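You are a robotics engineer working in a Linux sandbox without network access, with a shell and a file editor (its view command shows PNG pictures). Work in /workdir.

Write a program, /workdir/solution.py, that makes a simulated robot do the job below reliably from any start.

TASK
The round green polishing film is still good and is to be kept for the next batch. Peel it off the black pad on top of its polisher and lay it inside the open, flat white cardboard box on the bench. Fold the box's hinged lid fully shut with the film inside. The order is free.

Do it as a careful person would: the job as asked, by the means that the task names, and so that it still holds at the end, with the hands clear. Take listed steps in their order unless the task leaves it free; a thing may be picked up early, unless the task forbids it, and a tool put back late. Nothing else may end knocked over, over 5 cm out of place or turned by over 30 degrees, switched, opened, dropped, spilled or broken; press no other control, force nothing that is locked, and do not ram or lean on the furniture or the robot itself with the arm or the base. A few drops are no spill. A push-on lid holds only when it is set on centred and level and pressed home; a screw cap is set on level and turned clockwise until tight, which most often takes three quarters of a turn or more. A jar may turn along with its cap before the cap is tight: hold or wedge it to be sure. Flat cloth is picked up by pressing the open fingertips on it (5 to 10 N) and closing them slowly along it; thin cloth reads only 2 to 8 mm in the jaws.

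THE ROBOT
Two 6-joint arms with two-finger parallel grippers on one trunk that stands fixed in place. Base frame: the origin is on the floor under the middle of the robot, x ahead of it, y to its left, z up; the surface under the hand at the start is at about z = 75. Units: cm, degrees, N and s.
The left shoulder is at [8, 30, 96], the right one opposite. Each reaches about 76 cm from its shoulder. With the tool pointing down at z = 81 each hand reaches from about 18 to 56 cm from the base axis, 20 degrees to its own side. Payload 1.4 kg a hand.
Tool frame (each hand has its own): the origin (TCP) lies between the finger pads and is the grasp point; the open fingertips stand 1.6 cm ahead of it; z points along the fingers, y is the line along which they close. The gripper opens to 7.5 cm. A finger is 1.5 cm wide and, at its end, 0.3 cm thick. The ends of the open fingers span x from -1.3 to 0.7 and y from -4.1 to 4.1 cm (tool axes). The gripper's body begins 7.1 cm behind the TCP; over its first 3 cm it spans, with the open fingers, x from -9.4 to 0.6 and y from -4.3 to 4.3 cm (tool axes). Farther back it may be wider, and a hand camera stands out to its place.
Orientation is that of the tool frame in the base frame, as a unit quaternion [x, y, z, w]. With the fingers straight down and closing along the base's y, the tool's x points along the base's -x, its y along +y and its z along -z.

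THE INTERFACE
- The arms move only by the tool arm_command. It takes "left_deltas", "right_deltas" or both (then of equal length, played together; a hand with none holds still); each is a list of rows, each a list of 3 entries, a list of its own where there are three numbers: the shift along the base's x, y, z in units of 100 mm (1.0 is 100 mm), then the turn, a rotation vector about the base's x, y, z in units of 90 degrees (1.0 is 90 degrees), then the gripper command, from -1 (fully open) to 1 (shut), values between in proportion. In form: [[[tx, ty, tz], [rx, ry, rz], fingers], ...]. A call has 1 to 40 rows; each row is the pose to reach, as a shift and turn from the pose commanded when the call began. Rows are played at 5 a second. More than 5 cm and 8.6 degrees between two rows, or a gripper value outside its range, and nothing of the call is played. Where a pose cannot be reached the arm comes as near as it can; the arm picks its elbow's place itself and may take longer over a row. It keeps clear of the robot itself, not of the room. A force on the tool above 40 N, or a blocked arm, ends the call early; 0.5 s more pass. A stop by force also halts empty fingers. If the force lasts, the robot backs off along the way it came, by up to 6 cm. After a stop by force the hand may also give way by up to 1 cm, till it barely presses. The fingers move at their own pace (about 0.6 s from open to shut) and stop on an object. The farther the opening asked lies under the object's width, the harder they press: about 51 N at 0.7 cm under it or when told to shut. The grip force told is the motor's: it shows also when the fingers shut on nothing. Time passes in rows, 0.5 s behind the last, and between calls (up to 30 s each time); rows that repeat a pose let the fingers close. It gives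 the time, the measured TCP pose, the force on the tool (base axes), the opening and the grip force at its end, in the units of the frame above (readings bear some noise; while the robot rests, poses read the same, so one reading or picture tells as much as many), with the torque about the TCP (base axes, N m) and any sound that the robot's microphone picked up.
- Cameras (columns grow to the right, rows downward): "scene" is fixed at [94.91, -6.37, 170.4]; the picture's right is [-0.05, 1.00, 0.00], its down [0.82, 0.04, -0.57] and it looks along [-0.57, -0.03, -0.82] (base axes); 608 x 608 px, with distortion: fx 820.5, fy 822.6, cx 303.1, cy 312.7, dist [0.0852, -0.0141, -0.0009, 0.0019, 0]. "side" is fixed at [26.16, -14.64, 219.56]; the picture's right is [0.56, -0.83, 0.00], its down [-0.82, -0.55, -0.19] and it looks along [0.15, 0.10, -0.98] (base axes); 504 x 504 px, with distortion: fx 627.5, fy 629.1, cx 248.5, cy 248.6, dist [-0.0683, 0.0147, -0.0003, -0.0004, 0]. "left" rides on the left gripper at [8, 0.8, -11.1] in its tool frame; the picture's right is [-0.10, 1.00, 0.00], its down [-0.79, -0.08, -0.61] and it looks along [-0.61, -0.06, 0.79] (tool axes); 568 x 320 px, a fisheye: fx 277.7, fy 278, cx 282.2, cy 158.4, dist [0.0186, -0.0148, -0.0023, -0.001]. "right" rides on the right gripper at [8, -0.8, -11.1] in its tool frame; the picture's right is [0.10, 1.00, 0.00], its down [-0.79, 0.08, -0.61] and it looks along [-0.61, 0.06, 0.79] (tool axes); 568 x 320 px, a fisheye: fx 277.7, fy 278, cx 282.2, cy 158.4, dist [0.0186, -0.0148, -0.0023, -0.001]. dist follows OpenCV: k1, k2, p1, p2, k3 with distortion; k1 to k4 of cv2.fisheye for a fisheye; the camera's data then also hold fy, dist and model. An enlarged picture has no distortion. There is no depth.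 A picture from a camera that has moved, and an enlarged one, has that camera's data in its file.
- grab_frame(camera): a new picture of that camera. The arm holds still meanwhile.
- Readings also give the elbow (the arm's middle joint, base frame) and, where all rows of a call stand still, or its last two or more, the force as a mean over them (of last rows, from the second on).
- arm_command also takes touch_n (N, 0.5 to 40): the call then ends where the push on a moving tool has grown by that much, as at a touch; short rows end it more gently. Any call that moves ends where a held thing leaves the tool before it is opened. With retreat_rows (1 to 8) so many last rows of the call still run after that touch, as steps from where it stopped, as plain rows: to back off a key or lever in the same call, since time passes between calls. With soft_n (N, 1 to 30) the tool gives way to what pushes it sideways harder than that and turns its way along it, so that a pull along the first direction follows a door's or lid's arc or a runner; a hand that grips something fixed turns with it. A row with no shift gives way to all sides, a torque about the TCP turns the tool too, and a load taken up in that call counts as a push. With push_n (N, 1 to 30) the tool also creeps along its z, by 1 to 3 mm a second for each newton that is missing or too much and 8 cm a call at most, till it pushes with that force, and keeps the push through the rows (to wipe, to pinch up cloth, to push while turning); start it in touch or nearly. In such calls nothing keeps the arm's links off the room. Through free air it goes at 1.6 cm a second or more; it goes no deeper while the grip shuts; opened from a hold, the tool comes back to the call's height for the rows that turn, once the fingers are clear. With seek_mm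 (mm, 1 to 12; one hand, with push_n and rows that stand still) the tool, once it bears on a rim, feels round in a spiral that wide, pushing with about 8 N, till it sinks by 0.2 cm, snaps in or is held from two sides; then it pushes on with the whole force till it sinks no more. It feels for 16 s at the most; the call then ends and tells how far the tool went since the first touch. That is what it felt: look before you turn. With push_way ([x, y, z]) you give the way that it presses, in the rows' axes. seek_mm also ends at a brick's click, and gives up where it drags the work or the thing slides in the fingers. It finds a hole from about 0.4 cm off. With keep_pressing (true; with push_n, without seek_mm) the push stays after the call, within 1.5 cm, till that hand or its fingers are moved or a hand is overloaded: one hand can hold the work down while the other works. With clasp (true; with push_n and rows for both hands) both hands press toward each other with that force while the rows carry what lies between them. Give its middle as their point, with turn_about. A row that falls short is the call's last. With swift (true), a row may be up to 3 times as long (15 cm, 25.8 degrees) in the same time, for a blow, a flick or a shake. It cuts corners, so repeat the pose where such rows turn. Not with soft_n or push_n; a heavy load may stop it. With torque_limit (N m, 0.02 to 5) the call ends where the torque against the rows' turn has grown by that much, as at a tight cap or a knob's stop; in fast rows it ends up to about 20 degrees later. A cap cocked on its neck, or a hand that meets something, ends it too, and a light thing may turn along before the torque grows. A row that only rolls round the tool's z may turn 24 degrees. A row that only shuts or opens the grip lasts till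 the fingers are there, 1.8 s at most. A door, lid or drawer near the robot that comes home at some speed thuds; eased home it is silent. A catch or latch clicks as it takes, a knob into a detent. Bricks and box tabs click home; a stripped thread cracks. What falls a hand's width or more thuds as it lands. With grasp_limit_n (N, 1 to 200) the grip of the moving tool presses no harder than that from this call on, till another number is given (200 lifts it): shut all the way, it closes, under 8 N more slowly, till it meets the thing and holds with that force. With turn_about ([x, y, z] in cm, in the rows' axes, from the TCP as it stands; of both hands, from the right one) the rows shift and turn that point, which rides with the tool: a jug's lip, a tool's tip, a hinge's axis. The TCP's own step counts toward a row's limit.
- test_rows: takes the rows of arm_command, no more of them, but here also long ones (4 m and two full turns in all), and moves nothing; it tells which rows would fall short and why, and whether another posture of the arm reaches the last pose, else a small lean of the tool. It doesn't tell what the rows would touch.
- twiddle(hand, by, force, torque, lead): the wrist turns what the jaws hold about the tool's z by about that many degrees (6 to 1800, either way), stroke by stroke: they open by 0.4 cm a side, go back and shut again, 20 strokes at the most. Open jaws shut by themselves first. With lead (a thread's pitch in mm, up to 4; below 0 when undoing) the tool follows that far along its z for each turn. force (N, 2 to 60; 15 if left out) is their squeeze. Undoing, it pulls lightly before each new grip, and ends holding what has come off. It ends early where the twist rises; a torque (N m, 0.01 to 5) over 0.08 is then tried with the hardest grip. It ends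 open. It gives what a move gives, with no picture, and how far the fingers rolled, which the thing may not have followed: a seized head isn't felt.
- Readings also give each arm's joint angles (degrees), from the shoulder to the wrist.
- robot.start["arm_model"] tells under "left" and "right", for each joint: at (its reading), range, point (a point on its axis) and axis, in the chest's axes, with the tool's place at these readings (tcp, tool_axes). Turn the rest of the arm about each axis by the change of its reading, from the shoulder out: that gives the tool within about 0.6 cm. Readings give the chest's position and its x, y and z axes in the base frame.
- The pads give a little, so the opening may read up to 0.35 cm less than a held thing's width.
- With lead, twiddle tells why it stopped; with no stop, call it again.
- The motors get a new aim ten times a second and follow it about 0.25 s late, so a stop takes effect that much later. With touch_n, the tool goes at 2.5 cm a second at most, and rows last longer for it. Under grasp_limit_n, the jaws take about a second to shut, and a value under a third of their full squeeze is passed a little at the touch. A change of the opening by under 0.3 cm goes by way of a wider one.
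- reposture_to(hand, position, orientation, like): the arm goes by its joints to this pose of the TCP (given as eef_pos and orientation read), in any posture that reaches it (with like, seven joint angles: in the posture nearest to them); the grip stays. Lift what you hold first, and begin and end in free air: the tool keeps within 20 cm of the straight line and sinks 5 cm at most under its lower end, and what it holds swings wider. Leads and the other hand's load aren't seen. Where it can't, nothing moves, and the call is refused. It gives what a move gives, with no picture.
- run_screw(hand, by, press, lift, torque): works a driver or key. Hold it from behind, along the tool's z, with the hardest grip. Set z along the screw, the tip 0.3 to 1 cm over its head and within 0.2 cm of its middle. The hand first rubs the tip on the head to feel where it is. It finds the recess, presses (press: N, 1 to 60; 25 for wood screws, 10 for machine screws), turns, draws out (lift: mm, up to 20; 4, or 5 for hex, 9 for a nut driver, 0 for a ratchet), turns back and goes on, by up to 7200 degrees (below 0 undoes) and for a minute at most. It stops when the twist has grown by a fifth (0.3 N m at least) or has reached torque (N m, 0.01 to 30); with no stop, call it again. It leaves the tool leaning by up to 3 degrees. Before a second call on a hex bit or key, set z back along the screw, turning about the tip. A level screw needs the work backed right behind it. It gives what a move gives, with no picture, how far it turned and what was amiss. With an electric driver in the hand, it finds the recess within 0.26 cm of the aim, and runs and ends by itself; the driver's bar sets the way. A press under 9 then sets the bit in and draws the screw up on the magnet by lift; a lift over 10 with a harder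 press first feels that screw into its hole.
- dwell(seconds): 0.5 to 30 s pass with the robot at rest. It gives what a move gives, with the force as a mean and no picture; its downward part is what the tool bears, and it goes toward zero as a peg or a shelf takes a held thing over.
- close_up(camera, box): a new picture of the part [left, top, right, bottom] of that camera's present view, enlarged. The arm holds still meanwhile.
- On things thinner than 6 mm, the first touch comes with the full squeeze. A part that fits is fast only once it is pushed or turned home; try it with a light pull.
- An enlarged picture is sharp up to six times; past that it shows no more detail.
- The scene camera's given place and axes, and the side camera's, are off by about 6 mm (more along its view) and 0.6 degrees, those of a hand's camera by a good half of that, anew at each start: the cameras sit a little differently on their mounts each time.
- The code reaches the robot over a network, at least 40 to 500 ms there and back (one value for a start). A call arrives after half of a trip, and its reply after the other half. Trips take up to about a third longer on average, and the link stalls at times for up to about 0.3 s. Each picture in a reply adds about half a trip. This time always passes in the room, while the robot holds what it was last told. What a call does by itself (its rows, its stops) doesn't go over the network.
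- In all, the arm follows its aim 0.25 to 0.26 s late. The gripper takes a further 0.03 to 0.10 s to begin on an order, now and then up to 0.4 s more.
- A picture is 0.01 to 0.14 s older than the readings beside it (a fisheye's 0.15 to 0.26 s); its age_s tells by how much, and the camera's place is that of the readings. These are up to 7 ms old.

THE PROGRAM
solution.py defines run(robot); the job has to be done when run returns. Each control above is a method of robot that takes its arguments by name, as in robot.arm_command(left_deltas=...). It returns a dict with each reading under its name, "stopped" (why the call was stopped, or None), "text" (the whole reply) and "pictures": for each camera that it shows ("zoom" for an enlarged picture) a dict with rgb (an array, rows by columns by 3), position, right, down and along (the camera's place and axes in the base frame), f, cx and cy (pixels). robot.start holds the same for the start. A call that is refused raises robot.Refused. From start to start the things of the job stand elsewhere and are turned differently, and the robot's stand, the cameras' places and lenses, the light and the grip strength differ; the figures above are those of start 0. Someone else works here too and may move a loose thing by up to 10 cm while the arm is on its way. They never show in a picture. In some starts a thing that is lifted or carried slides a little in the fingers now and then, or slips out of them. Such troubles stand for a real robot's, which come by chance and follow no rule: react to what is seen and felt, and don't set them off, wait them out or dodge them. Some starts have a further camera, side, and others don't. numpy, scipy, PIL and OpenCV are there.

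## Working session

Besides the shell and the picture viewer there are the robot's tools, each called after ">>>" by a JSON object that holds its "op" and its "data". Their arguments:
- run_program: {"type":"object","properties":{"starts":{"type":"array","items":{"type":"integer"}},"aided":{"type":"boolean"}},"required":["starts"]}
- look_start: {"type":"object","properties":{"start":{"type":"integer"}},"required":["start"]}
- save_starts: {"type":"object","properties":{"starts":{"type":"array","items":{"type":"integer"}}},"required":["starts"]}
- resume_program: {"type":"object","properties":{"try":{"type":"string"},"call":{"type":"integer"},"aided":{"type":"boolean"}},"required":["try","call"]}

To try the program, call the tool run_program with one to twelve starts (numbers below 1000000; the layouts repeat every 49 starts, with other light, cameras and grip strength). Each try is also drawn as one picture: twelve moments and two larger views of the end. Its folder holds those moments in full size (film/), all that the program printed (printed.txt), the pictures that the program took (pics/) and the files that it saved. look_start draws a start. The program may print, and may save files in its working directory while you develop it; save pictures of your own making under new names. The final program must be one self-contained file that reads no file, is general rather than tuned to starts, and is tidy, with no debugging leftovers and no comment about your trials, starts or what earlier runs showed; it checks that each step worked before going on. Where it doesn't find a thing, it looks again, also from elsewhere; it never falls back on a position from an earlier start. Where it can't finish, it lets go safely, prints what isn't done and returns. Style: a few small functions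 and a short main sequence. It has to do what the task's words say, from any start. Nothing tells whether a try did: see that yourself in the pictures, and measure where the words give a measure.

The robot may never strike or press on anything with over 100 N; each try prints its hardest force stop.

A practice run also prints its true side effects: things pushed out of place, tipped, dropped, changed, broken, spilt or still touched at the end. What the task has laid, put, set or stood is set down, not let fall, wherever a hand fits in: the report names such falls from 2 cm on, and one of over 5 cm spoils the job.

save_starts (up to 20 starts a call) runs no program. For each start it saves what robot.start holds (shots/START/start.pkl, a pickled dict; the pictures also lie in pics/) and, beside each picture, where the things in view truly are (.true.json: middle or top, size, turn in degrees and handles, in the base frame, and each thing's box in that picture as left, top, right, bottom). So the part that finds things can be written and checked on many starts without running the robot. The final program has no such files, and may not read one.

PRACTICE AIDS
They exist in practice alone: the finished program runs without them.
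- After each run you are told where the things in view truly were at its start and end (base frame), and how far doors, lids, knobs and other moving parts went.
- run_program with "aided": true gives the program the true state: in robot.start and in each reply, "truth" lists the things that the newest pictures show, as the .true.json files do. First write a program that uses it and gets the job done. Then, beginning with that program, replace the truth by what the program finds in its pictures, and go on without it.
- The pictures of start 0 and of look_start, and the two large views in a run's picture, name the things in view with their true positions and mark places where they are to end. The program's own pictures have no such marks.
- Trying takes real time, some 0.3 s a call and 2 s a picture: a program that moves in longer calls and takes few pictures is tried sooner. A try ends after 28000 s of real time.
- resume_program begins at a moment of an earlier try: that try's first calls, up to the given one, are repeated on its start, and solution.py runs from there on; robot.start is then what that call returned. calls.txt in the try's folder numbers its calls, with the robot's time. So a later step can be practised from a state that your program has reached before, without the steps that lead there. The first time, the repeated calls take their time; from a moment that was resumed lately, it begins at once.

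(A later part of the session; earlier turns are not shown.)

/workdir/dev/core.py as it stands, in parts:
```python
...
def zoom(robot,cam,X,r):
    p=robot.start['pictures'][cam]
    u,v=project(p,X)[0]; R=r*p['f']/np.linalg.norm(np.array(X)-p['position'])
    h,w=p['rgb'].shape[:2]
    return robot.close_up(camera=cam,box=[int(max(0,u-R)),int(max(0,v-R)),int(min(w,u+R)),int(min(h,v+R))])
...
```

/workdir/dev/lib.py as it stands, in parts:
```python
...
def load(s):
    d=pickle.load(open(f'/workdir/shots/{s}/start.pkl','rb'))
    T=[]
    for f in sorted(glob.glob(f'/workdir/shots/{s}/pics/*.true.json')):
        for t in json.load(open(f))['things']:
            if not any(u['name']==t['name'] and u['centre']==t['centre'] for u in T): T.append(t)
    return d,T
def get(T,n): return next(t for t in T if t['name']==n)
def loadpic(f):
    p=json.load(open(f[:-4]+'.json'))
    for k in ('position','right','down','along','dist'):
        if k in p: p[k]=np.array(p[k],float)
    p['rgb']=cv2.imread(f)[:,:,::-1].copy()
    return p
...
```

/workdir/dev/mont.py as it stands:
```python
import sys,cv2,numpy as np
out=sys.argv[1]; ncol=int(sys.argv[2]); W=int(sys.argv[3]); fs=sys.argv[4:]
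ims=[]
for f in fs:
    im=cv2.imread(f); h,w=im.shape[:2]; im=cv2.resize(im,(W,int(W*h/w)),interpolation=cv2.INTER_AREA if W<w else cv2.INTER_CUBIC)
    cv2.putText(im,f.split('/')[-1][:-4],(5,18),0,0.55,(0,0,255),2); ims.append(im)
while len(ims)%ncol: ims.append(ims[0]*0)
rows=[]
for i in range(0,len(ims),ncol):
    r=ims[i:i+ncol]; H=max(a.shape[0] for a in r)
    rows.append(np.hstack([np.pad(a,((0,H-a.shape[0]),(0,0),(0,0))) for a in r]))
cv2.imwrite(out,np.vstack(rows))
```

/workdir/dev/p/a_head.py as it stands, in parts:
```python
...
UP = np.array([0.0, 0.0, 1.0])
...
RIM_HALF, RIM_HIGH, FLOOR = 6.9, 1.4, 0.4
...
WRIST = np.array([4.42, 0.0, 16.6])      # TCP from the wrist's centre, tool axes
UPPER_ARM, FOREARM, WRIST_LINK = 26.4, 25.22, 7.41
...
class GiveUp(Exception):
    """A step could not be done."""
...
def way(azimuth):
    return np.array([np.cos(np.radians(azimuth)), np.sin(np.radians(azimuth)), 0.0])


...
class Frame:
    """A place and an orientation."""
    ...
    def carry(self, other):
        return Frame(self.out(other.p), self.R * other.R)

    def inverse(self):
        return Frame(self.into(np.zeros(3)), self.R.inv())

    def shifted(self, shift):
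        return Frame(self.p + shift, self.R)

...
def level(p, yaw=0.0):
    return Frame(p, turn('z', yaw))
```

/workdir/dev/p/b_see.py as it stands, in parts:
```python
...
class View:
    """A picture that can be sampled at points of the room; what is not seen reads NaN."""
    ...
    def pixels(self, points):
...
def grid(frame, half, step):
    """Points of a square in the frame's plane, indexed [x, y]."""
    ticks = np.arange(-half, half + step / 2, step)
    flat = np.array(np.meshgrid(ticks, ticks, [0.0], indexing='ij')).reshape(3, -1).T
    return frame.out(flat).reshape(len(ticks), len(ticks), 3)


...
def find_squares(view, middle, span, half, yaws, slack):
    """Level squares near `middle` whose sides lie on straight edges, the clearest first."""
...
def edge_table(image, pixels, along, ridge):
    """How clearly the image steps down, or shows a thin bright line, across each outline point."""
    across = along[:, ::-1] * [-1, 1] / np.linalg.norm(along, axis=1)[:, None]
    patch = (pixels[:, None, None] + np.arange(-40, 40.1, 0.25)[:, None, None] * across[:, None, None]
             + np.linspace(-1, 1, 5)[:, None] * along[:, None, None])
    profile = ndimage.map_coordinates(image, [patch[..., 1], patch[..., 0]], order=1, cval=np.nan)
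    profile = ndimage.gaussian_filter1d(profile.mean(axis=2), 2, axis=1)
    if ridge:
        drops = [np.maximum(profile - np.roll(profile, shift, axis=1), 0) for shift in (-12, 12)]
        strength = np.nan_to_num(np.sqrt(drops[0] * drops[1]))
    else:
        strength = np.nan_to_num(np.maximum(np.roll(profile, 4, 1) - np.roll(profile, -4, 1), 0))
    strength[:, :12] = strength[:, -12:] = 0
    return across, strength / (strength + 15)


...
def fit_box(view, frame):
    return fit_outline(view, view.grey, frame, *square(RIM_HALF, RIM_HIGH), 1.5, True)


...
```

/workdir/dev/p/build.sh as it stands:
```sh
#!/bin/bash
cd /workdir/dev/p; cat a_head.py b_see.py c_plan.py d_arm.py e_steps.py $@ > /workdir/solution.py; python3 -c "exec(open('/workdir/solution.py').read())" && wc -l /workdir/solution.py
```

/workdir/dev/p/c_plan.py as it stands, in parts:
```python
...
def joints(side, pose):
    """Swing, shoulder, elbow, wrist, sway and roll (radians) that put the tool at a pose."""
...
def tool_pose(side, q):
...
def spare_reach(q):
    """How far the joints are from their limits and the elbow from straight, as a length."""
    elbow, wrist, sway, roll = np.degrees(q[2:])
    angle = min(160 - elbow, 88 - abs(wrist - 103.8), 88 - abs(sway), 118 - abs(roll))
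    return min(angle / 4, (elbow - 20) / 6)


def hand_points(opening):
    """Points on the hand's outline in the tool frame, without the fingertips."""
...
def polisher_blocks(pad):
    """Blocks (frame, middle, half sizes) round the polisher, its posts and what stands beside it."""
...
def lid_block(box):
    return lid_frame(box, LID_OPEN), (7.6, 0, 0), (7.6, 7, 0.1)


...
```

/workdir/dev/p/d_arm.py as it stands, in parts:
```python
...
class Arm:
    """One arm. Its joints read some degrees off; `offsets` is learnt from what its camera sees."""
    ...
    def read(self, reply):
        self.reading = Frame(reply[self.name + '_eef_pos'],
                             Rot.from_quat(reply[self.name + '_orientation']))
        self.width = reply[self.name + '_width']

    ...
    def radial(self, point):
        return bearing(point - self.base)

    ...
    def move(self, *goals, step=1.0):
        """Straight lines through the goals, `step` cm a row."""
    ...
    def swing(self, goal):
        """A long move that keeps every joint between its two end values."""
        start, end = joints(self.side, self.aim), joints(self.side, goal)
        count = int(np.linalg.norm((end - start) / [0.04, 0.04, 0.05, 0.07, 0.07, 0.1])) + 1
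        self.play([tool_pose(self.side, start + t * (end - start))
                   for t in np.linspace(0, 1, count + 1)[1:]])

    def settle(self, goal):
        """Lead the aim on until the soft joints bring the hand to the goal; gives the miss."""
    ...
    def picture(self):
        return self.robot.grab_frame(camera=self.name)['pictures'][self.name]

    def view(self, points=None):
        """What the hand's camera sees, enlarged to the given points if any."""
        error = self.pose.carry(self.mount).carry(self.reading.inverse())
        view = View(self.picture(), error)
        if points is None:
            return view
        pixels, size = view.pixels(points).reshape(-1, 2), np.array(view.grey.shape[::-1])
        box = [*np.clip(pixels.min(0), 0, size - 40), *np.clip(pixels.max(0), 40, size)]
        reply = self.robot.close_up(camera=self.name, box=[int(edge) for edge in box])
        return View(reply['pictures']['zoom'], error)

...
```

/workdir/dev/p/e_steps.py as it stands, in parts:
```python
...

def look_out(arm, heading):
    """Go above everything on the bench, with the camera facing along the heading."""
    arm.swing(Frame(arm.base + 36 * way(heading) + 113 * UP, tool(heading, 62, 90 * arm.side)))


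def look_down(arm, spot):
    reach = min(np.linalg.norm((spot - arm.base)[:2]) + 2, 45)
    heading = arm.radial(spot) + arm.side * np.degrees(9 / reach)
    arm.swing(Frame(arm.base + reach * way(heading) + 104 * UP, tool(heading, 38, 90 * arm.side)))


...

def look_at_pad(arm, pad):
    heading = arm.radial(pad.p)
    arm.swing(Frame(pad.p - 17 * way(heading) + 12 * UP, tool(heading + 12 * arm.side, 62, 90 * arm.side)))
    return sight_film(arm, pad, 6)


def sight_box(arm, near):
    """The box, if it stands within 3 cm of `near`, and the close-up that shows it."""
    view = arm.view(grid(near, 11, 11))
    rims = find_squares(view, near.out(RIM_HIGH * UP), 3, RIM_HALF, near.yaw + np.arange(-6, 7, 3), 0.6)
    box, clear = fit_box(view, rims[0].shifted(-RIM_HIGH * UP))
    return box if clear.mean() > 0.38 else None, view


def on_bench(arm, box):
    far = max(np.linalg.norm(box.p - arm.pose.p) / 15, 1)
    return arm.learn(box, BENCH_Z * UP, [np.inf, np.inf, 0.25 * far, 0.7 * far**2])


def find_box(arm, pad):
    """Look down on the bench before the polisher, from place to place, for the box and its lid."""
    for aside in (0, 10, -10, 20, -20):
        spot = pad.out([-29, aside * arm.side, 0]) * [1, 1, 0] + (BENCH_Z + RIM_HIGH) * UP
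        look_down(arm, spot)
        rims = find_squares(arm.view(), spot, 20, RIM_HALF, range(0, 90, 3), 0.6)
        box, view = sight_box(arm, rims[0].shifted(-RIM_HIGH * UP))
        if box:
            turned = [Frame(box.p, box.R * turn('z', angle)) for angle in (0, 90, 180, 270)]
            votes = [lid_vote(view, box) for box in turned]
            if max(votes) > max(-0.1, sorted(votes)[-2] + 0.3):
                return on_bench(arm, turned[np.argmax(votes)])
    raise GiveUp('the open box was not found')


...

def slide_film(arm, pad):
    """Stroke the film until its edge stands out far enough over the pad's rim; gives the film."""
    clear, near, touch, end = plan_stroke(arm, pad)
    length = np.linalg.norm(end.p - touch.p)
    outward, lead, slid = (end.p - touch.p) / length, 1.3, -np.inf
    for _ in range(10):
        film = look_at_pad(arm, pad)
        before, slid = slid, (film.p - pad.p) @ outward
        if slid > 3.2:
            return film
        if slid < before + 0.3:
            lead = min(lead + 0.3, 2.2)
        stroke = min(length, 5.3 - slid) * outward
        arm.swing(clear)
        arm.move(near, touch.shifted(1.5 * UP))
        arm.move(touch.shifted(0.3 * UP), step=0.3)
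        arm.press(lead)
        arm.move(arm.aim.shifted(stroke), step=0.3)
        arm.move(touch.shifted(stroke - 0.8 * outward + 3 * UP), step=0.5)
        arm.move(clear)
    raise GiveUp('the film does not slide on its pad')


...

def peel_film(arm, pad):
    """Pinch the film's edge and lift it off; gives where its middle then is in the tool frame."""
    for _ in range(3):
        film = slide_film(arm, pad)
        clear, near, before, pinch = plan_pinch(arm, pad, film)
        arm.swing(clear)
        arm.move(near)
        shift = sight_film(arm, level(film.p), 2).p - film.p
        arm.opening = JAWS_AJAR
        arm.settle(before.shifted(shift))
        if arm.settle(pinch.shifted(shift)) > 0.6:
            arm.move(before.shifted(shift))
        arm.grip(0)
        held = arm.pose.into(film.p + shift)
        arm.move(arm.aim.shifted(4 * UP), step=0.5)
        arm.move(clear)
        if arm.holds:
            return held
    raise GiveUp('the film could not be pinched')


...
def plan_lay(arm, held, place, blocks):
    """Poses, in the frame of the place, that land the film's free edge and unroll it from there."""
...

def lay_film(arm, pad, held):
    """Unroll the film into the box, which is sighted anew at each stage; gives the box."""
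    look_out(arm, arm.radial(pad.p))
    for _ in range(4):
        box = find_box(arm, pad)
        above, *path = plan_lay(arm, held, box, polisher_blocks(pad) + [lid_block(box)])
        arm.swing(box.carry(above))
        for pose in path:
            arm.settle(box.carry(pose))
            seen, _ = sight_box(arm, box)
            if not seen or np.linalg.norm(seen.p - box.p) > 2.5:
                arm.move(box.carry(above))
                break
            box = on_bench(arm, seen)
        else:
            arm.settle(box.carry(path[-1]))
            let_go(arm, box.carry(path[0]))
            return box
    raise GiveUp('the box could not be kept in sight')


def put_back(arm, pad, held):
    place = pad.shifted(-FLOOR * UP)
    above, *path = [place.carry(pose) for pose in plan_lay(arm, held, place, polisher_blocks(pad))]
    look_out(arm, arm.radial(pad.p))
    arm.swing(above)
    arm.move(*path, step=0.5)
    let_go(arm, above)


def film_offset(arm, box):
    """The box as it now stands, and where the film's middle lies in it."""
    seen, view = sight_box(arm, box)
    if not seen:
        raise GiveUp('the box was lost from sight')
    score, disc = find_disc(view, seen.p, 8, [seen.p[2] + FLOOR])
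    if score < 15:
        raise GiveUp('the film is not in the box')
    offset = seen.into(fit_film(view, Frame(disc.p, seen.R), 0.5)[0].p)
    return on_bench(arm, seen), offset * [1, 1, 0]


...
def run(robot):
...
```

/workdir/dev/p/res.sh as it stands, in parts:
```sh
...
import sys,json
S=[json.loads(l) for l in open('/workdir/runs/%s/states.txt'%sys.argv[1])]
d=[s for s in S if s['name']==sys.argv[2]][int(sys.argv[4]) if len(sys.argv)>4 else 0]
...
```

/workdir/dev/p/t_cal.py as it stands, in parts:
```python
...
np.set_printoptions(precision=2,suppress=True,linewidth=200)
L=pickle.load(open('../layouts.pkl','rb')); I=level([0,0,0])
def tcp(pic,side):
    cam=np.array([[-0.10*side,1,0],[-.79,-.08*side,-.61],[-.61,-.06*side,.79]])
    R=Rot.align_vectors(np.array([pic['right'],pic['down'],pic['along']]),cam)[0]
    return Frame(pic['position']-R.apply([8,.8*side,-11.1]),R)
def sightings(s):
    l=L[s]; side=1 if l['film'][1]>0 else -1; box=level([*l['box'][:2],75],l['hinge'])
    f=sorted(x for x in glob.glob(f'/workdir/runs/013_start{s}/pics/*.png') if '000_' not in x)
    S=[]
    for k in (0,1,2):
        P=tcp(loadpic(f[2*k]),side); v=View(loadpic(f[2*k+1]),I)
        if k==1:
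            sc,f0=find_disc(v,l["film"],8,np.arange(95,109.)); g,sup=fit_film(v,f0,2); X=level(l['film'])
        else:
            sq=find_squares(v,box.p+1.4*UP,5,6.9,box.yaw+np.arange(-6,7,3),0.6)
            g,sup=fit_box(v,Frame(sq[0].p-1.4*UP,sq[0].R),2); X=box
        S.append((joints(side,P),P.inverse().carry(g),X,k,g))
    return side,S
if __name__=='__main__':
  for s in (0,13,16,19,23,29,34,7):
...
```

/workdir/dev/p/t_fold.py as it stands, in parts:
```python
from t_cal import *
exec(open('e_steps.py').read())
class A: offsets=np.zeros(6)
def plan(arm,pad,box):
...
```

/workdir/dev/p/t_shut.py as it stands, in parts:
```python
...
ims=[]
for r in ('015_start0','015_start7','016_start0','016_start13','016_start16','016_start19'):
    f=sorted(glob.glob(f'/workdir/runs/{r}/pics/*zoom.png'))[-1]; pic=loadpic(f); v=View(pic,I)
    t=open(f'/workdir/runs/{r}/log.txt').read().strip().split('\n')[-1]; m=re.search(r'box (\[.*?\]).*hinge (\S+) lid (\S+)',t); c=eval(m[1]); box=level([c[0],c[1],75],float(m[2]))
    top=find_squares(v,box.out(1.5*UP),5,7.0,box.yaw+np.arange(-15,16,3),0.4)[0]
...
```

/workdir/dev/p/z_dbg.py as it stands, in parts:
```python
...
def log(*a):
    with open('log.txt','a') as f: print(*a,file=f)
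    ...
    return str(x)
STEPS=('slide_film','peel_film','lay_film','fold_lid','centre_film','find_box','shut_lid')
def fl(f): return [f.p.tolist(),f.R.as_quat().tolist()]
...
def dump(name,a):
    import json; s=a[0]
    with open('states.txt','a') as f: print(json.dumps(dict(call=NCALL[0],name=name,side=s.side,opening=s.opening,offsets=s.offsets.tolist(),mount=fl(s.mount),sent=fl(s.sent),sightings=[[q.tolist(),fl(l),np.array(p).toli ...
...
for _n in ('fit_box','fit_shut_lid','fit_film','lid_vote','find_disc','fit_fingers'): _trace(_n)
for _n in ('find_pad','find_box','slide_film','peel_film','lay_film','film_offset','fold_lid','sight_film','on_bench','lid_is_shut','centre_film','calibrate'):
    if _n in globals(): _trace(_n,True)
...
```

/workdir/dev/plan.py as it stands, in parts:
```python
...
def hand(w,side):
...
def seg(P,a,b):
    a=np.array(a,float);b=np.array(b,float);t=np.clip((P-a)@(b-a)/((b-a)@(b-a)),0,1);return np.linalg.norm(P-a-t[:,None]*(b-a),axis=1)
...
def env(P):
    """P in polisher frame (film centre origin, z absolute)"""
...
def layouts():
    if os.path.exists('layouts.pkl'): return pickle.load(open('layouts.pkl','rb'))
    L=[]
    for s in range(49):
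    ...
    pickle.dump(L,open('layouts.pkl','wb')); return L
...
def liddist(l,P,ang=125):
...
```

View /workdir/dev/m.png

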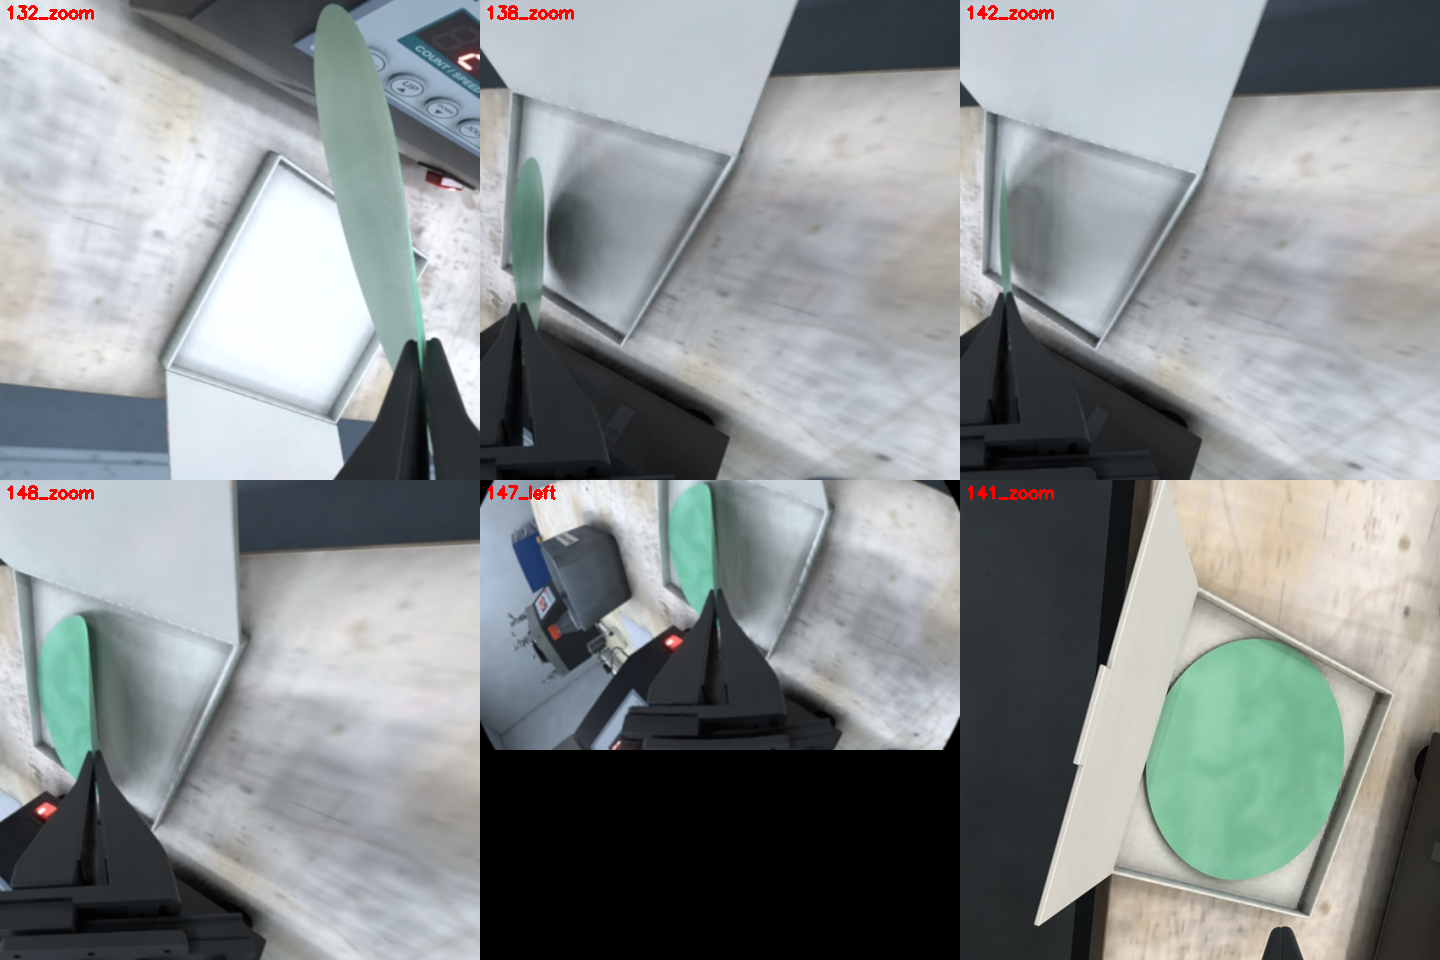

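```bash
cd /workdir/dev/p; cat > t_sight.py <<'P'
from t_cal import *
import json,re,os
def dataset(runs):
    D=[]
    for r in runs:
        base=f'/workdir/runs/{r}'; lines=open(base+'/log.txt').read().split('\n')
        if not os.path.exists(base+'/states.txt'): continue
        S=[json.loads(l) for l in open(base+'/states.txt')]; st=[s for s in S if s['name'] in ('film_offset','centre_film','find_box','lay_film') and s['side']==S[0]['side']][-1]
        side=st['side']; off=np.array(st['offsets']); mount=Frame(st['mount'][0],Rot.from_quat(st['mount'][1]))
        calls=[l.split() for l in open(base+'/calls.txt')]; zc=[int(c[0]) for c in calls if c[-1]=='close_up' or 'close_up' in c]
        zs=sorted(glob.glob(base+'/pics/*zoom.png')); assert len(zs)==len(zc),(r,len(zs),len(zc))
        ref=[l for l in lines if 'on_bench ->' in l and int(l.split()[0][1:])<=st['call']+2][-1]; m=re.search(r'<\[(.*?)\] yaw (\S+)',ref); ref=level([float(x) for x in m[1].split()],float(m[2])); ref.p[2]=75
        for l in lines:
            if 'fit_box ->' in l:
                n=int(l.split()[0][1:]); f=zs[zc.index(n)]
                if n>st['call']+2: continue
                pic=loadpic(f); full=loadpic(sorted(x for x in glob.glob(base+'/pics/*.png') if x<f and ('left' in x or 'right' in x))[-1]); P=tcp(full,side)
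                err=tool_pose(side,joints(side,P)+off).carry(mount).carry(P.inverse())
                D.append((r,n,View(pic,err),ref,f))
    return D
def draw(v,box,col,im):
    cv2.polylines(im,[(16*v.pixels(box.out(np.array([[1,1,0],[1,-1,0],[-1,-1,0],[-1,1,0]])*6.9+1.4*UP))).round().astype(np.int32)],True,col,1,cv2.LINE_AA,4)
if __name__=='__main__':
    D=dataset(['015_start0','015_start7','016_start0','016_start13','016_start16','016_start19','020_start10','020_start19','020_start46'])
    pickle.dump([(r,n,v.picture,v.eye,v.axes,ref.p,ref.yaw,f) for r,n,v,ref,f in D],open('/tmp/sights.pkl','wb')); print(len(D))
    ims=[]
    for r,n,v,ref,f in D:
        if r=='020_start46' and n in (111,115,121):
            rims=find_squares(v,ref.out(RIM_HIGH*UP),3,RIM_HALF,ref.yaw+np.arange(-6,7,3),0.6); b,c=fit_box(v,rims[0].shifted(-RIM_HIGH*UP))
            im=v.picture['rgb'][:,:,::-1].copy(); draw(v,b,(0,0,255),im); draw(v,ref,(255,0,0),im); cv2.imwrite(f'/tmp/s{n}.png',im); ims.append(f'/tmp/s{n}.png'); print(im.shape,v.focal,b.p,c.mean())
    os.system('python3 ../mont.py ../m.png 3 660 '+' '.join(ims))
P
python3 t_sight.py
```

```text
61Traceback (most recent call last):
  File "/workdir/dev/p/../mont.py", line 12, in <module>
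    cv2.imwrite(out,np.vstack(rows))
                    ~~~~~~~~~^^^^^^
    return _nx.concatenate(arrs, 0, dtype=dtype, casting=casting)
           ~~~~~~~~~~~~~~~^^^^^^^^^^^^^^^^^^^^^^^^^^^^^^^^^^^^^^^
ValueError: need at least one array to concatenate
```

View /workdir/dev/m.png

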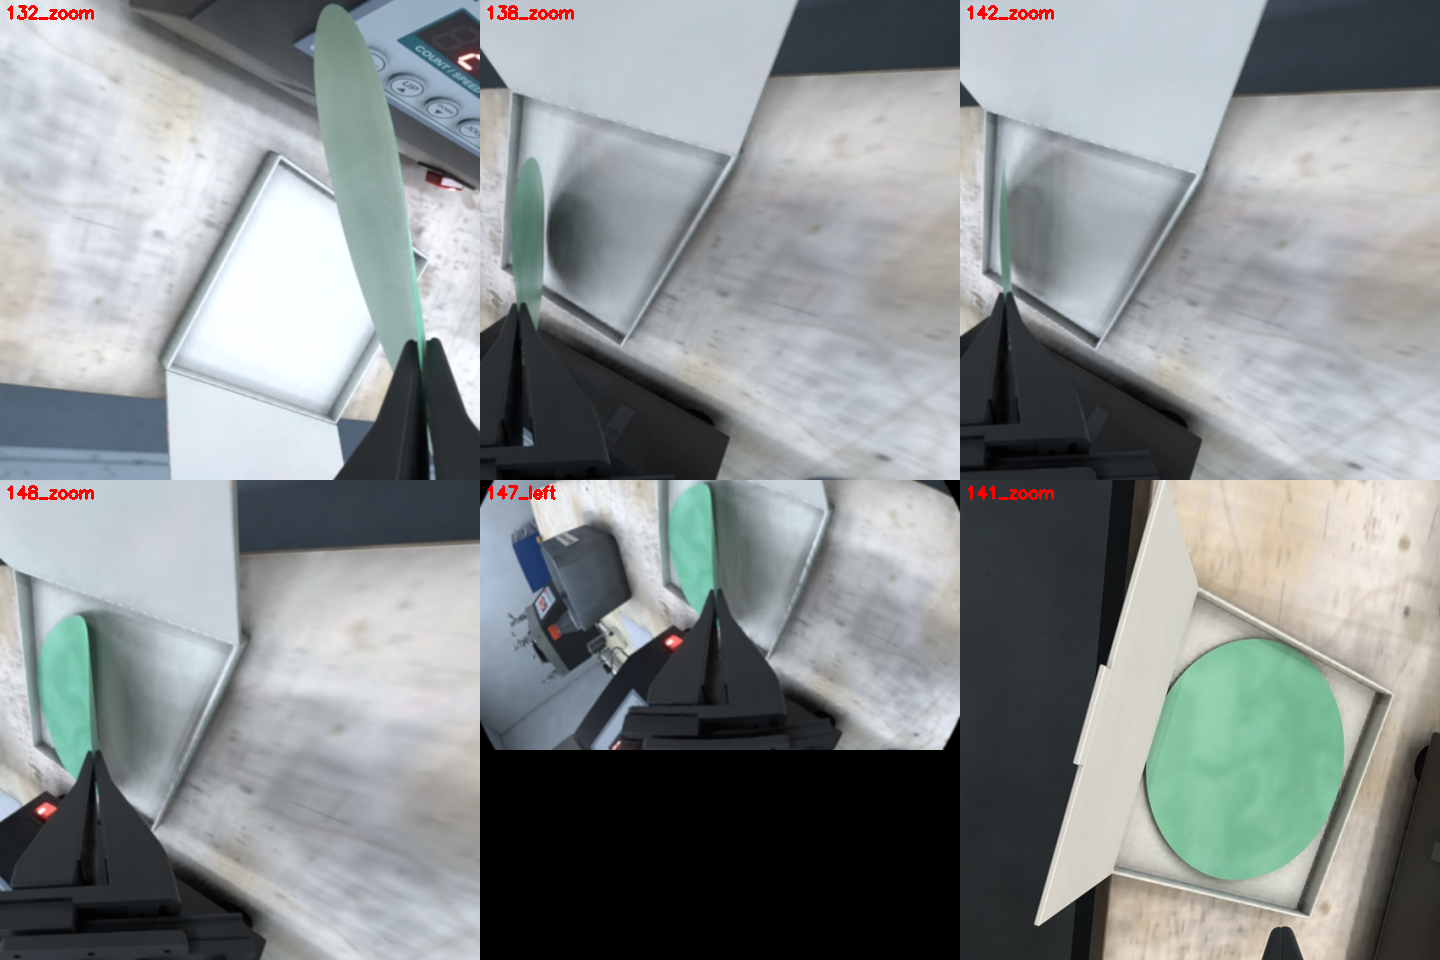

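```bash
cd /workdir/dev/p; python3 - <<'P'
s=open('t_sight.py').read()
s=s.replace("                if n>st['call']+2: continue\n","")
s=s.replace("P=tcp(full,side)\n","P=tcp(full,side)\n                if ('left' if side>0 else 'right') not in sorted(x for x in glob.glob(base+'/pics/*.png') if x<f and ('left' in x or 'right' in x))[-1]: continue\n")
open('t_sight.py','w').write(s)
P
python3 t_sight.py
```

```text
65
(568, 568, 3) [328.5 328.5] [58.17  6.54 75.19] 0.39859104
(568, 568, 3) [303.4 303.4] [58.78  6.48 74.78] 0.39002618
(568, 568, 3) [311. 311.] [58.31  6.48 75.2 ] 0.31433067
```

View /workdir/dev/m.png

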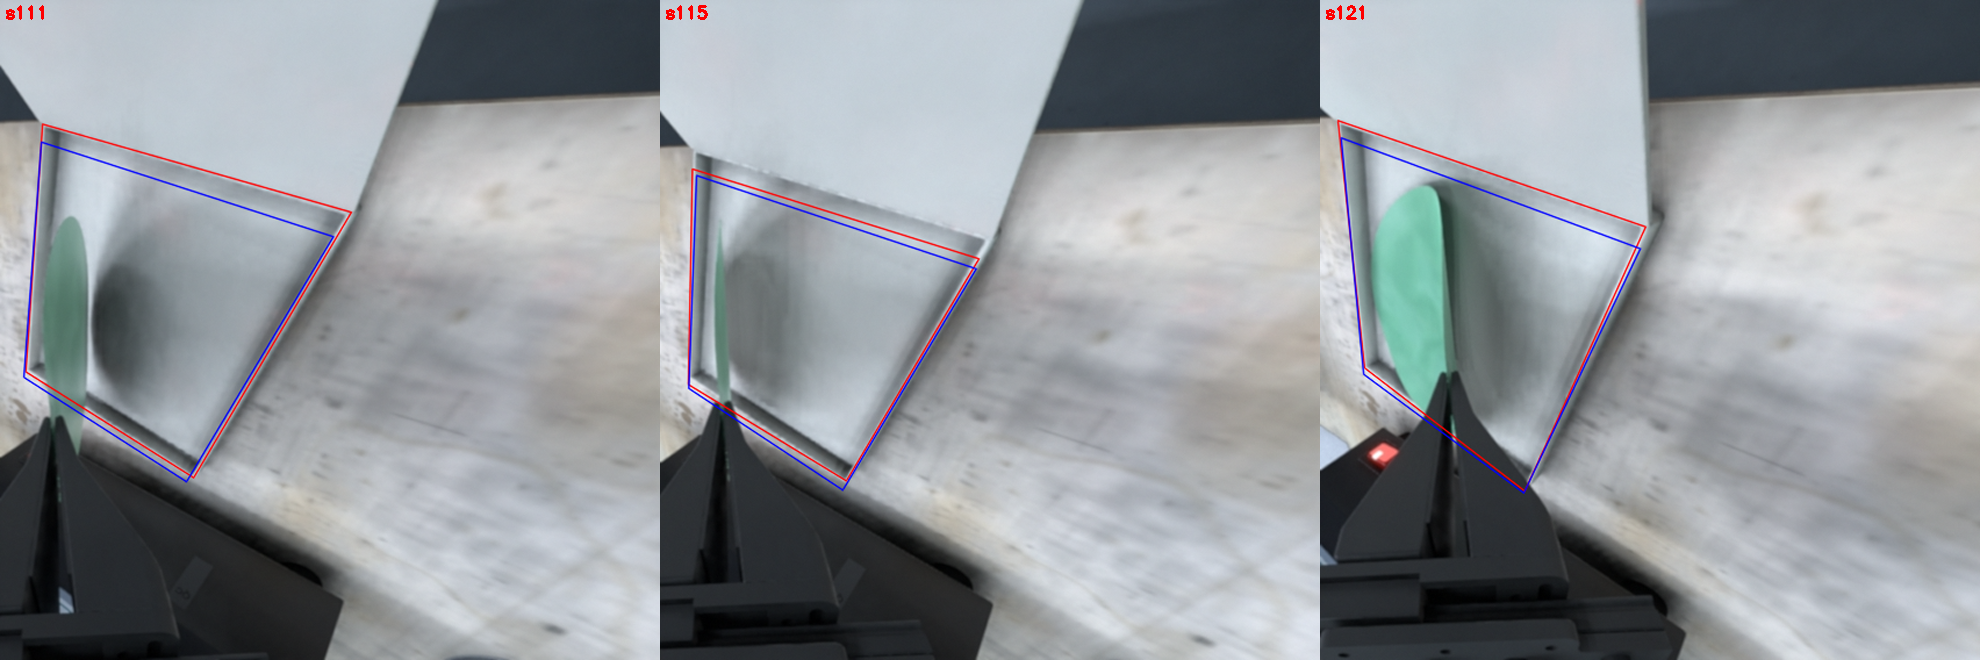

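```bash
cd /workdir/dev/p; cat > t_sight2.py <<'P'
from t_cal import *
import multiprocessing as mp
D=[]
for r,n,pic,eye,axes,p,yaw,f in pickle.load(open('/tmp/sights.pkl','rb')):
    v=View(pic,I); v.eye,v.axes=eye,axes; D.append((r,n,v,level(p,yaw)))
PAR=[None]
def edge_table(image, pixels, along, ridge):
    w,sh,k=PAR[0]
    across = along[:, ::-1] * [-1, 1] / np.linalg.norm(along, axis=1)[:, None]
    patch = (pixels[:, None, None] + np.arange(-40, 40.1, 0.25)[:, None, None] * across[:, None, None]
             + np.linspace(-1, 1, 5)[:, None] * along[:, None, None])
    profile = ndimage.map_coordinates(image, [patch[..., 1], patch[..., 0]], order=1, cval=np.nan)
    profile = ndimage.gaussian_filter1d(profile.mean(axis=2), 2, axis=1)
    outer,inner = [np.maximum(profile - np.roll(profile, shift, axis=1), 0) for shift in (-sh, sh)]
    strength = np.nan_to_num(np.sqrt(inner * (outer+w*inner)))
    strength[:, :sh] = strength[:, -sh:] = 0
    return across, strength / (strength + k)
def job(a):
    PAR[0],i=a; r,n,v,ref=D[i]
    rims=find_squares(v,ref.out(RIM_HIGH*UP),3,RIM_HALF,ref.yaw+np.arange(-6,7,3),0.6); b,c=fit_box(v,rims[0].shifted(-RIM_HIGH*UP))
    wrong=ref.shifted(7*way(i*77.)); rims=find_squares(v,wrong.out(RIM_HIGH*UP),3,RIM_HALF,ref.yaw+np.arange(-6,7,3),0.6); b2,c2=fit_box(v,rims[0].shifted(-RIM_HIGH*UP))
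    return [*(b.p-ref.p),*np.degrees(b.R.apply(UP)[:2]),c.mean(),c2.mean(),np.linalg.norm(b2.p-wrong.p),np.linalg.norm(b2.p-ref.p)]
if __name__=='__main__':
  with mp.Pool(2) as p:
    for par in eval(sys.argv[1]):
        A=np.array(p.map(job,[(par,i) for i in range(len(D))])); runs=np.array([d[0] for d in D])
        for r in set(runs): A[runs==r,:2]-=np.median(A[runs==r,:2],0)
        e=np.linalg.norm(A[:,:2],axis=1); t=np.linalg.norm(A[:,3:5],axis=1)
        print(par,'xy',np.percentile(e,[50,90,100]),'z',np.median(A[:,2]).round(2),np.percentile(abs(A[:,2]),[50,90,100]),'tilt',np.percentile(t,[50,90,100]),'clear',np.sort(A[:,5])[[0,1,2,6,32]],'wrong',np.sort(A[A[:,8]>2,6])[-5:],[(D[i][0][2:],D[i][1]) for i in np.argsort(-t)[:3]],flush=True)
P
time python3 t_sight2.py "[(0,12,15),(0.1,12,15),(0.3,12,15),(0.1,18,15),(0.3,18,15),(1,16,15)]"
```

```text
(0, 12, 15) xy [0.32 0.58 1.32] z -0.04 [0.09 0.28 0.51] tilt [0.46 1.38 3.24] clear [0.3  0.31 0.32 0.39 0.59] wrong [0.32 0.32 0.32 0.33 0.33] [('6_start13', 57), ('0_start46', 97), ('0_start46', 115)]
(0.1, 12, 15) xy [0.32 0.58 1.32] z -0.04 [0.09 0.28 0.51] tilt [0.46 1.38 3.24] clear [0.3  0.31 0.32 0.39 0.59] wrong [0.32 0.32 0.32 0.33 0.33] [('6_start13', 57), ('0_start46', 97), ('0_start46', 115)]
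(0.3, 12, 15) xy [0.32 0.58 1.32] z -0.04 [0.09 0.28 0.51] tilt [0.46 1.38 3.24] clear [0.3  0.31 0.32 0.39 0.59] wrong [0.32 0.32 0.32 0.33 0.33] [('6_start13', 57), ('0_start46', 97), ('0_start46', 115)]
(0.1, 18, 15) xy [0.32 0.58 1.32] z -0.04 [0.09 0.28 0.51] tilt [0.46 1.38 3.24] clear [0.3  0.31 0.32 0.39 0.59] wrong [0.32 0.32 0.32 0.33 0.33] [('6_start13', 57), ('0_start46', 97), ('0_start46', 115)]
(0.3, 18, 15) xy [0.32 0.58 1.32] z -0.04 [0.09 0.28 0.51] tilt [0.46 1.38 3.24] clear [0.3  0.31 0.32 0.39 0.59] wrong [0.32 0.32 0.32 0.33 0.33] [('6_start13', 57), ('0_start46', 97), ('0_start46', 115)]
(1, 16, 15) xy [0.32 0.58 1.32] z -0.04 [0.09 0.28 0.51] tilt [0.46 1.38 3.24] clear [0.3  0.31 0.32 0.39 0.59] wrong [0.32 0.32 0.32 0.33 0.33] [('6_start13', 57), ('0_start46', 97), ('0_start46', 115)]
real	3m35.747s
user	6m25.657s
sys	0m1.696s
```

```bash
cd /workdir/dev/p; sed -i 's/^def job(a):/import t_cal; t_cal.edge_table=edge_table\ndef job(a):/' t_sight2.py; time python3 t_sight2.py "[(0.1,12,15),(0.3,12,15),(0,18,15),(0.1,18,15),(0.3,18,15),(1,16,15)]"
```

```text
(0.1, 12, 15) xy [0.23 0.57 1.33] z -0.02 [0.08 0.27 0.6 ] tilt [0.47 1.3  1.63] clear [0.32 0.32 0.42 0.49 0.61] wrong [0.34 0.34 0.35 0.36 0.36] [('0_start46', 91), ('0_start46', 75), ('0_start46', 85)]
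(0.3, 12, 15) xy [0.25 0.65 1.32] z 0.01 [0.08 0.28 0.88] tilt [0.56 1.63 3.32] clear [0.31 0.32 0.45 0.5  0.65] wrong [0.38 0.39 0.4  0.45 0.46] [('6_start16', 18), ('6_start19', 14), ('6_start19', 18)]
(0, 18, 15) xy [0.3  0.63 1.09] z -0.09 [0.16 0.4  0.57] tilt [1.23 2.5  6.19] clear [0.31 0.31 0.31 0.41 0.59] wrong [0.36 0.37 0.38 0.38 0.41] [('0_start46', 80), ('0_start46', 70), ('6_start13', 14)]
(0.1, 18, 15) xy [0.26 0.61 1.4 ] z -0.06 [0.13 0.38 0.86] tilt [1.13 1.8  2.92] clear [0.31 0.32 0.44 0.48 0.62] wrong [0.38 0.39 0.4  0.42 0.42] [('6_start16', 18), ('6_start16', 77), ('6_start19', 81)]
(0.3, 18, 15) xy [0.28 0.84 1.4 ] z 0.0 [0.11 0.44 0.8 ] tilt [1.23 2.24 3.03] clear [0.3  0.32 0.46 0.51 0.67] wrong [0.41 0.41 0.44 0.46 0.5 ] [('6_start16', 18), ('6_start16', 64), ('6_start19', 77)]
(1, 16, 15) xy [0.27 0.97 2.01] z 0.06 [0.1  0.49 1.11] tilt [1.21 2.36 4.94] clear [0.31 0.33 0.5  0.57 0.72] wrong [0.42 0.43 0.44 0.47 0.58] [('6_start16', 18), ('0_start10', 12), ('0_start46', 64)]
real	2m58.358s
user	5m44.036s
sys	0m1.513s
```

```bash
cd /workdir/dev/p; python3 - <<'P'
s=open('b_see.py').read()
old=s[s.index("        drops = [np.maximum"):s.index("    else:\n        strength")]
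s=s.replace(old,"""        outer, inner = (np.maximum(profile - np.roll(profile, shift, axis=1), 0) for shift in (-12, 12))
        strength = np.nan_to_num(np.sqrt(inner * (outer + 0.1 * inner)))
""")
open('b_see.py','w').write(s)
s=open('e_steps.py').read()
old=s[s.index("def lay_film("):s.index("def put_back(")]
new='''def lay_film(arm, pad, held):
    """Unroll the film into the box, which is sighted anew at each stage; gives the box."""
    look_out(arm, arm.radial(pad.p))
    box, may_have_moved = find_box(arm, pad), True
    for _ in range(4):
        above, *path = plan_lay(arm, held, box, polisher_blocks(pad) + [lid_block(box)])
        arm.swing(box.carry(above))
        for pose in path:
            arm.settle(box.carry(pose))
            seen, _ = sight_box(arm, box, 3)
            if seen:
                box = on_bench(arm, seen)
            elif may_have_moved:
                break
        else:
            arm.settle(box.carry(path[-1]))
            let_go(arm, box.carry(path[0]))
            return box
        arm.move(box.carry(above))
        before, box = box, find_box(arm, pad)
        may_have_moved = np.linalg.norm(box.p - before.p) > 2
    raise GiveUp('the box could not be kept in sight')


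'''
s=s.replace(old,new)
old=s[s.index("def sight_box("):s.index("def on_bench(")]
new='''def sight_box(arm, near, span):
    """The box, if it stands within `span` of `near`, and the close-up that shows it."""
    view = arm.view(grid(near, 8 + span, 8 + span))
    rims = find_squares(view, near.out(RIM_HIGH * UP), span, RIM_HALF, near.yaw + np.arange(-6, 7, 3), 0.6)
    box, clear = fit_box(view, rims[0].shifted(-RIM_HIGH * UP))
    return box if clear.mean() > 0.4 else None, view


'''
s=s.replace(old,new)
s=s.replace("sight_box(arm, rims[0].shifted(-RIM_HIGH * UP))","sight_box(arm, rims[0].shifted(-RIM_HIGH * UP), 3)")
s=s.replace("seen, view = sight_box(arm, box)","seen, view = sight_box(arm, box, 3)")
open('e_steps.py','w').write(s)
P
cat > t_sim.py <<'P'
import sys,pickle; sys.path.insert(0,'..')
for f in ('a_head','b_see','c_plan','d_arm','e_steps'): exec(open(f+'.py').read())
import plan,inspect,multiprocessing as mp
np.set_printoptions(precision=1,suppress=True,linewidth=200)
L=pickle.load(open('../layouts.pkl','rb')); C={}
HANDS={s:plan.hand(1.0,s) for s in (1,-1)}
def links(side,q):
    d=way(np.degrees(q[0])); o=np.array([6,30*side,96.])+2*d
    e=o+UPPER_ARM*(np.cos(q[1])*d+np.sin(q[1])*UP); w=e+FOREARM*(np.cos(q[1]-q[2])*d+np.sin(q[1]-q[2])*UP); c=tool_pose(side,q).out(-WRIST)
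    return np.vstack([np.linspace(e,w,10),np.linspace(w,c,4)])
def gaps(arm,pose):
    l=C['l']; H,tag=HANDS[arm.side]; W=pose.out(H); K=links(arm.side,joints(arm.side,pose)); W=np.vstack([W,K]); rad=np.r_[np.zeros(len(H)),np.full(len(K),3.5)]; tag=np.r_[tag,['link']*len(K)]
    P=Rot.from_euler('z',-l['yaw'],degrees=True).apply(W-l['film']*[1,1,0]); D=plan.env(P)
    for k,v in plan.env(P-[-.64,48.86,0]).items():
        if k not in('bottle','tub'): D[k+'2']=v
    D['lever2']=np.minimum(D['lever2'],plan.seg(P-[-.64,48.86,0],(-10.2,-9.6,104),(-10,-12,111))-1)
    if not C['folding']: D['lid']=plan.liddist(l,W)
    o=C['arms'][-arm.side]; O=o.sent.out(hand_points(0))[::3]
    if np.linalg.norm(o.sent.p-pose.p)<40: D['other']=np.linalg.norm(W[::7,None]-O,axis=2).min(1).repeat(7)[:len(W)]
    D['platen']=np.where(tag=='tip',9,D['platen'])
    n=min(D,key=lambda n:(D[n]-rad).min()); g=D[n]-rad; return round(g.min(),1),n,str(tag[g.argmin()])
def play(s,poses):
    C['arms'][s.side]=s
    st=[f for f in inspect.stack(0)[1:] if f.function not in ('move','swing','grip','settle','press','job','<module>')]; key=st[0].function+('<'+st[1].function if st[0].function in('rest','look_out','look_down','look_at_pad') else '')
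    for p in poses[::2]+poses[-1:]:
        g=gaps(s,p); r=spare_reach(joints(s.side,p))
        if g<C['min'].get(key,(99,)): C['min'][key]=g
        C['reach'][key]=min(r,C['reach'].get(key,99))
    s.sent=s.reading=poses[-1]; s.width=.14 if C['hold'] else 0; C['rows']+=len(poses)+3
Arm.play=play; Arm.picture=lambda s:None; Arm.press=lambda s,l:None; Arm.learn=lambda s,seen,*a:seen
_init=Arm.__init__
def init(s,r,side): _init(s,r,side); C['arms'][side]=s
Arm.__init__=init
class View:
    def __init__(s,*a): pass
Arm.view=lambda s,p=None:None
fit_fingers=lambda *a:(None,np.zeros(3)); find_squares=lambda *a:[C['box'].shifted(1.4*UP)]; fit_box=lambda *a:(C['box'],np.ones(3))
lid_vote=lambda v,b:float(abs((b.yaw-C['box'].yaw+180)%360-180)<5); find_pad=lambda *a:C['pad']; film_offset=lambda a,b:(b,np.zeros(3))
_ps=plan_stroke
def plan_stroke(a,p):
    r=_ps(a,p); C['out']=(r[-1].p-r[-2].p)/np.linalg.norm(r[-1].p-r[-2].p); C['n']=0; return r
def sight_film(*a):
    C['n']+=1
    if 'out' in C and C['n']>1: C['hold']=True; return C['pad'].shifted(3.7*C['out'])
    return C['pad']
_lg=let_go
def let_go(*a): C['hold']=False; _lg(*a)
_mv=Arm.move
def mv(s,*g,**k):
    if len(g)>5: C['folding']=True
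    _mv(s,*g,**k)
Arm.move=mv
def lid_is_shut(arm,box): look_down(arm,box.p); C['folder']=arm.side; return True
class R:
    class Refused(Exception): pass
def job(s):
    l=L[s]; C.clear(); C.update(l=l,arms={},min={},reach={},hold=False,folding=False,n=0,rows=0,pad=level(l['film'],l['yaw']),box=level([*l['box'][:2],75],l['hinge']))
    r=R(); r.start=pickle.load(open(f'/workdir/shots/{s}/start.pkl','rb')); import io,contextlib; b=io.StringIO()
    with contextlib.redirect_stdout(b): run(r)
    bad={k:(float(v[0]),*v[1:]) for k,v in C['min'].items() if v[0]<(1.6 if k in('slide_film','peel_film','lay_film','let_go') else 3.5)}
    return '%2d %s %ds %s %s %s'%(s,'' if 'Done' in b.getvalue() else b.getvalue(),C['rows']/5,'swap' if C.get('folder')!=(1 if l['film'][1]>0 else -1) else '',str(bad).replace("'",''),{k:round(float(v),1) for k,v in C['reach'].items() if v<2.5} or '')
if __name__=='__main__':
    with mp.Pool(2) as p:
        for o in p.imap(job,eval(sys.argv[1])): print(o,flush=True)
P
sed -i 's/        seen, _ = sight_box(arm, box)$/        seen, _ = sight_box(arm, box, 5)/' e_steps.py; time python3 t_sim.py "[0,7,9,10,16,19,22,24,46,48,32,44]"
```

```text
 0  129s  {mv: (0.1, lid, finger), fold_lid: (3.0, lid, tip)} 
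 7  148s swap {rest<run: (2.7, tub, tip), mv: (0.9, lid, finger)} 
 9  126s  {mv: (2.2, lid, tip)} 
10  160s swap {rest<run: (0.5, lever, body), mv: (-0.0, lid, finger)} {'mv': -3.3, 'look_down<lid_is_shut': -3.0}
16  172s swap {mv: (-1.5, lever2, link), peel_film: (-0.2, lever2, link)} {'mv': 1.5, 'look_down<lid_is_shut': 1.7}
19  177s swap {rest<run: (2.7, tub, tip), look_at_pad<slide_film: (3.3, post, finger), mv: (1.5, platen, finger)} {'mv': -0.3, 'look_down<lid_is_shut': -0.0}
22  129s  {mv: (2.2, lid, tip)} {'mv': 1.9, 'fold_lid': 2.1}
24  171s swap {rest<run: (-1.1, post2, finger), look_out<find_mount: (2.5, lever2, tip), mv: (-2.9, lever2, link), peel_film: (-0.6, lever2, link), look_out<lay_film: (2.7, lever2, link), fold_lid: (3.4, lid, tip)} {'mv': 2.0}
46  156s  {look_at_pad<slide_film: (3.1, post, finger), mv: (-0.3, lever2, link), peel_film: (1.2, post, tip), fold_lid: (1.3, lid, tip)} {'mv': 0.3, 'look_down<lid_is_shut': 0.6}
48  144s swap {rest<run: (2.8, tub, tip), mv: (0.9, lid, finger)} {'mv': 1.9, 'look_down<lid_is_shut': 2.2}
32  133s  {mv: (2.2, lid, tip)} 
44  132s  {mv: (2.0, lid, tip)} 
real	0m45.952s
user	1m27.127s
sys	0m0.495s
```

```bash
cd /workdir/dev/p; sed -i "s/not in ('move','swing'/not in ('mv','move','swing'/" t_sim.py; python3 - <<'P'
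import json,glob
for s in (24,10,0):
  for f in glob.glob(f'/workdir/shots/{s}/pics/*.true.json'):
    T=json.load(open(f)); T=T if isinstance(T,list) else T.get('things',T)
    for t in T:
        if 'lever' in t['name'] and t.get('now',0)>5: print(s,f.split('/')[-1],t)
P
ls /workdir/shots/24/pics /workdir/shots/10/pics | grep png; ls /workdir/runs/020_start46/pics | grep png | head -12
```

```text
0 000_side.true.json {'name': 'front right clamp lever', 'centre': [59.7, 32.4, 104.3], 'handles': [[56.9, 33.2, 105.1]], 'moves': 'turns', 'axis': [0.0, 0.0, -1.0], 'pivot': [61.1, 32.2, 103.0], 'now': 112.0, 'shut_open': [0.0, 115.0], 'box': [128, 81, 167, 102]}
0 000_scene.true.json {'name': 'front right clamp lever', 'centre': [59.7, 32.4, 104.3], 'handles': [[56.9, 33.2, 105.1]], 'moves': 'turns', 'axis': [0.0, 0.0, -1.0], 'pivot': [61.1, 32.2, 103.0], 'now': 112.0, 'shut_open': [0.0, 115.0]}
0 000_right.true.json {'name': 'front right clamp lever', 'centre': [59.7, 32.4, 104.3], 'handles': [[56.9, 33.2, 105.1]], 'moves': 'turns', 'axis': [0.0, 0.0, -1.0], 'pivot': [61.1, 32.2, 103.0], 'now': 112.0, 'shut_open': [0.0, 115.0]}
0 000_left.true.json {'name': 'front right clamp lever', 'centre': [59.7, 32.4, 104.3], 'handles': [[56.9, 33.2, 105.1]], 'moves': 'turns', 'axis': [0.0, 0.0, -1.0], 'pivot': [61.1, 32.2, 103.0], 'now': 112.0, 'shut_open': [0.0, 115.0]}
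000_left.png
000_right.png
000_scene.png
000_side.png
000_left.png
000_right.png
000_scene.png
000_side.png
000_left.png
000_right.png
000_scene.png
000_side.png
005_scene.png
006_left.png
009_left.png
011_left.png
014_left.png
015_left.png
016_zoom.png
021_left.png
```

```bash
cd /workdir; python3 dev/mont.py dev/m.png 3 560 shots/24/pics/000_side.png shots/10/pics/000_side.png shots/46/pics/000_side.png; cd dev/p; sed -i "s/^    D\['lever2'\]=.*/    D['lever2']=np.minimum(plan.seg(P-[-.64,48.86,0],(-10.2,-9.6,104),(-14.6,-8.6,105.1))-.9,D['lever2'] if 0 else plan.seg(P-[-.64,48.86,0],(-10,9.2,104),(-14.6,9,105.1))-.9)/" t_sim.py; python3 t_sim.py "[7,10,16,19,22,24,46]"
```

```text
 7  148s swap {rest<run: (2.7, tub, tip), fold_lid: (0.9, lid, finger)} 
10  160s swap {rest<run: (0.5, lever, body), fold_lid: (-0.0, lid, finger)} {'fold_lid': -3.3, 'look_down<lid_is_shut': -3.0}
16  172s swap {rest<run: (3.1, lever2, body), fold_lid: (2.1, lid, tip)} {'fold_lid': 1.5, 'look_down<lid_is_shut': 1.7}
19  177s swap {rest<run: (2.7, tub, tip), look_at_pad<slide_film: (3.3, post, finger), slide_film: (1.5, platen, finger), fold_lid: (2.1, lid, tip)} {'fold_lid': -0.3, 'look_down<lid_is_shut': -0.0}
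22  129s  {fold_lid: (2.2, lid, tip)} {'shut_lid': 1.9, 'fold_lid': 2.1}
24  171s swap {rest<run: (-1.1, post2, finger), look_out<find_mount: (0.1, lever2, tip), peel_film: (-0.1, post2, link), rest<shut_lid: (1.6, lever2, tip), fold_lid: (2.2, lid, tip)} {'slide_film': 2.0}
46  156s  {look_at_pad<slide_film: (3.1, post, finger), slide_film: (1.5, platen, finger), peel_film: (1.2, post, tip), fold_lid: (1.3, lid, tip)} {'peel_film': 1.6, 'fold_lid': 0.3, 'look_down<lid_is_shut': 0.6}
```

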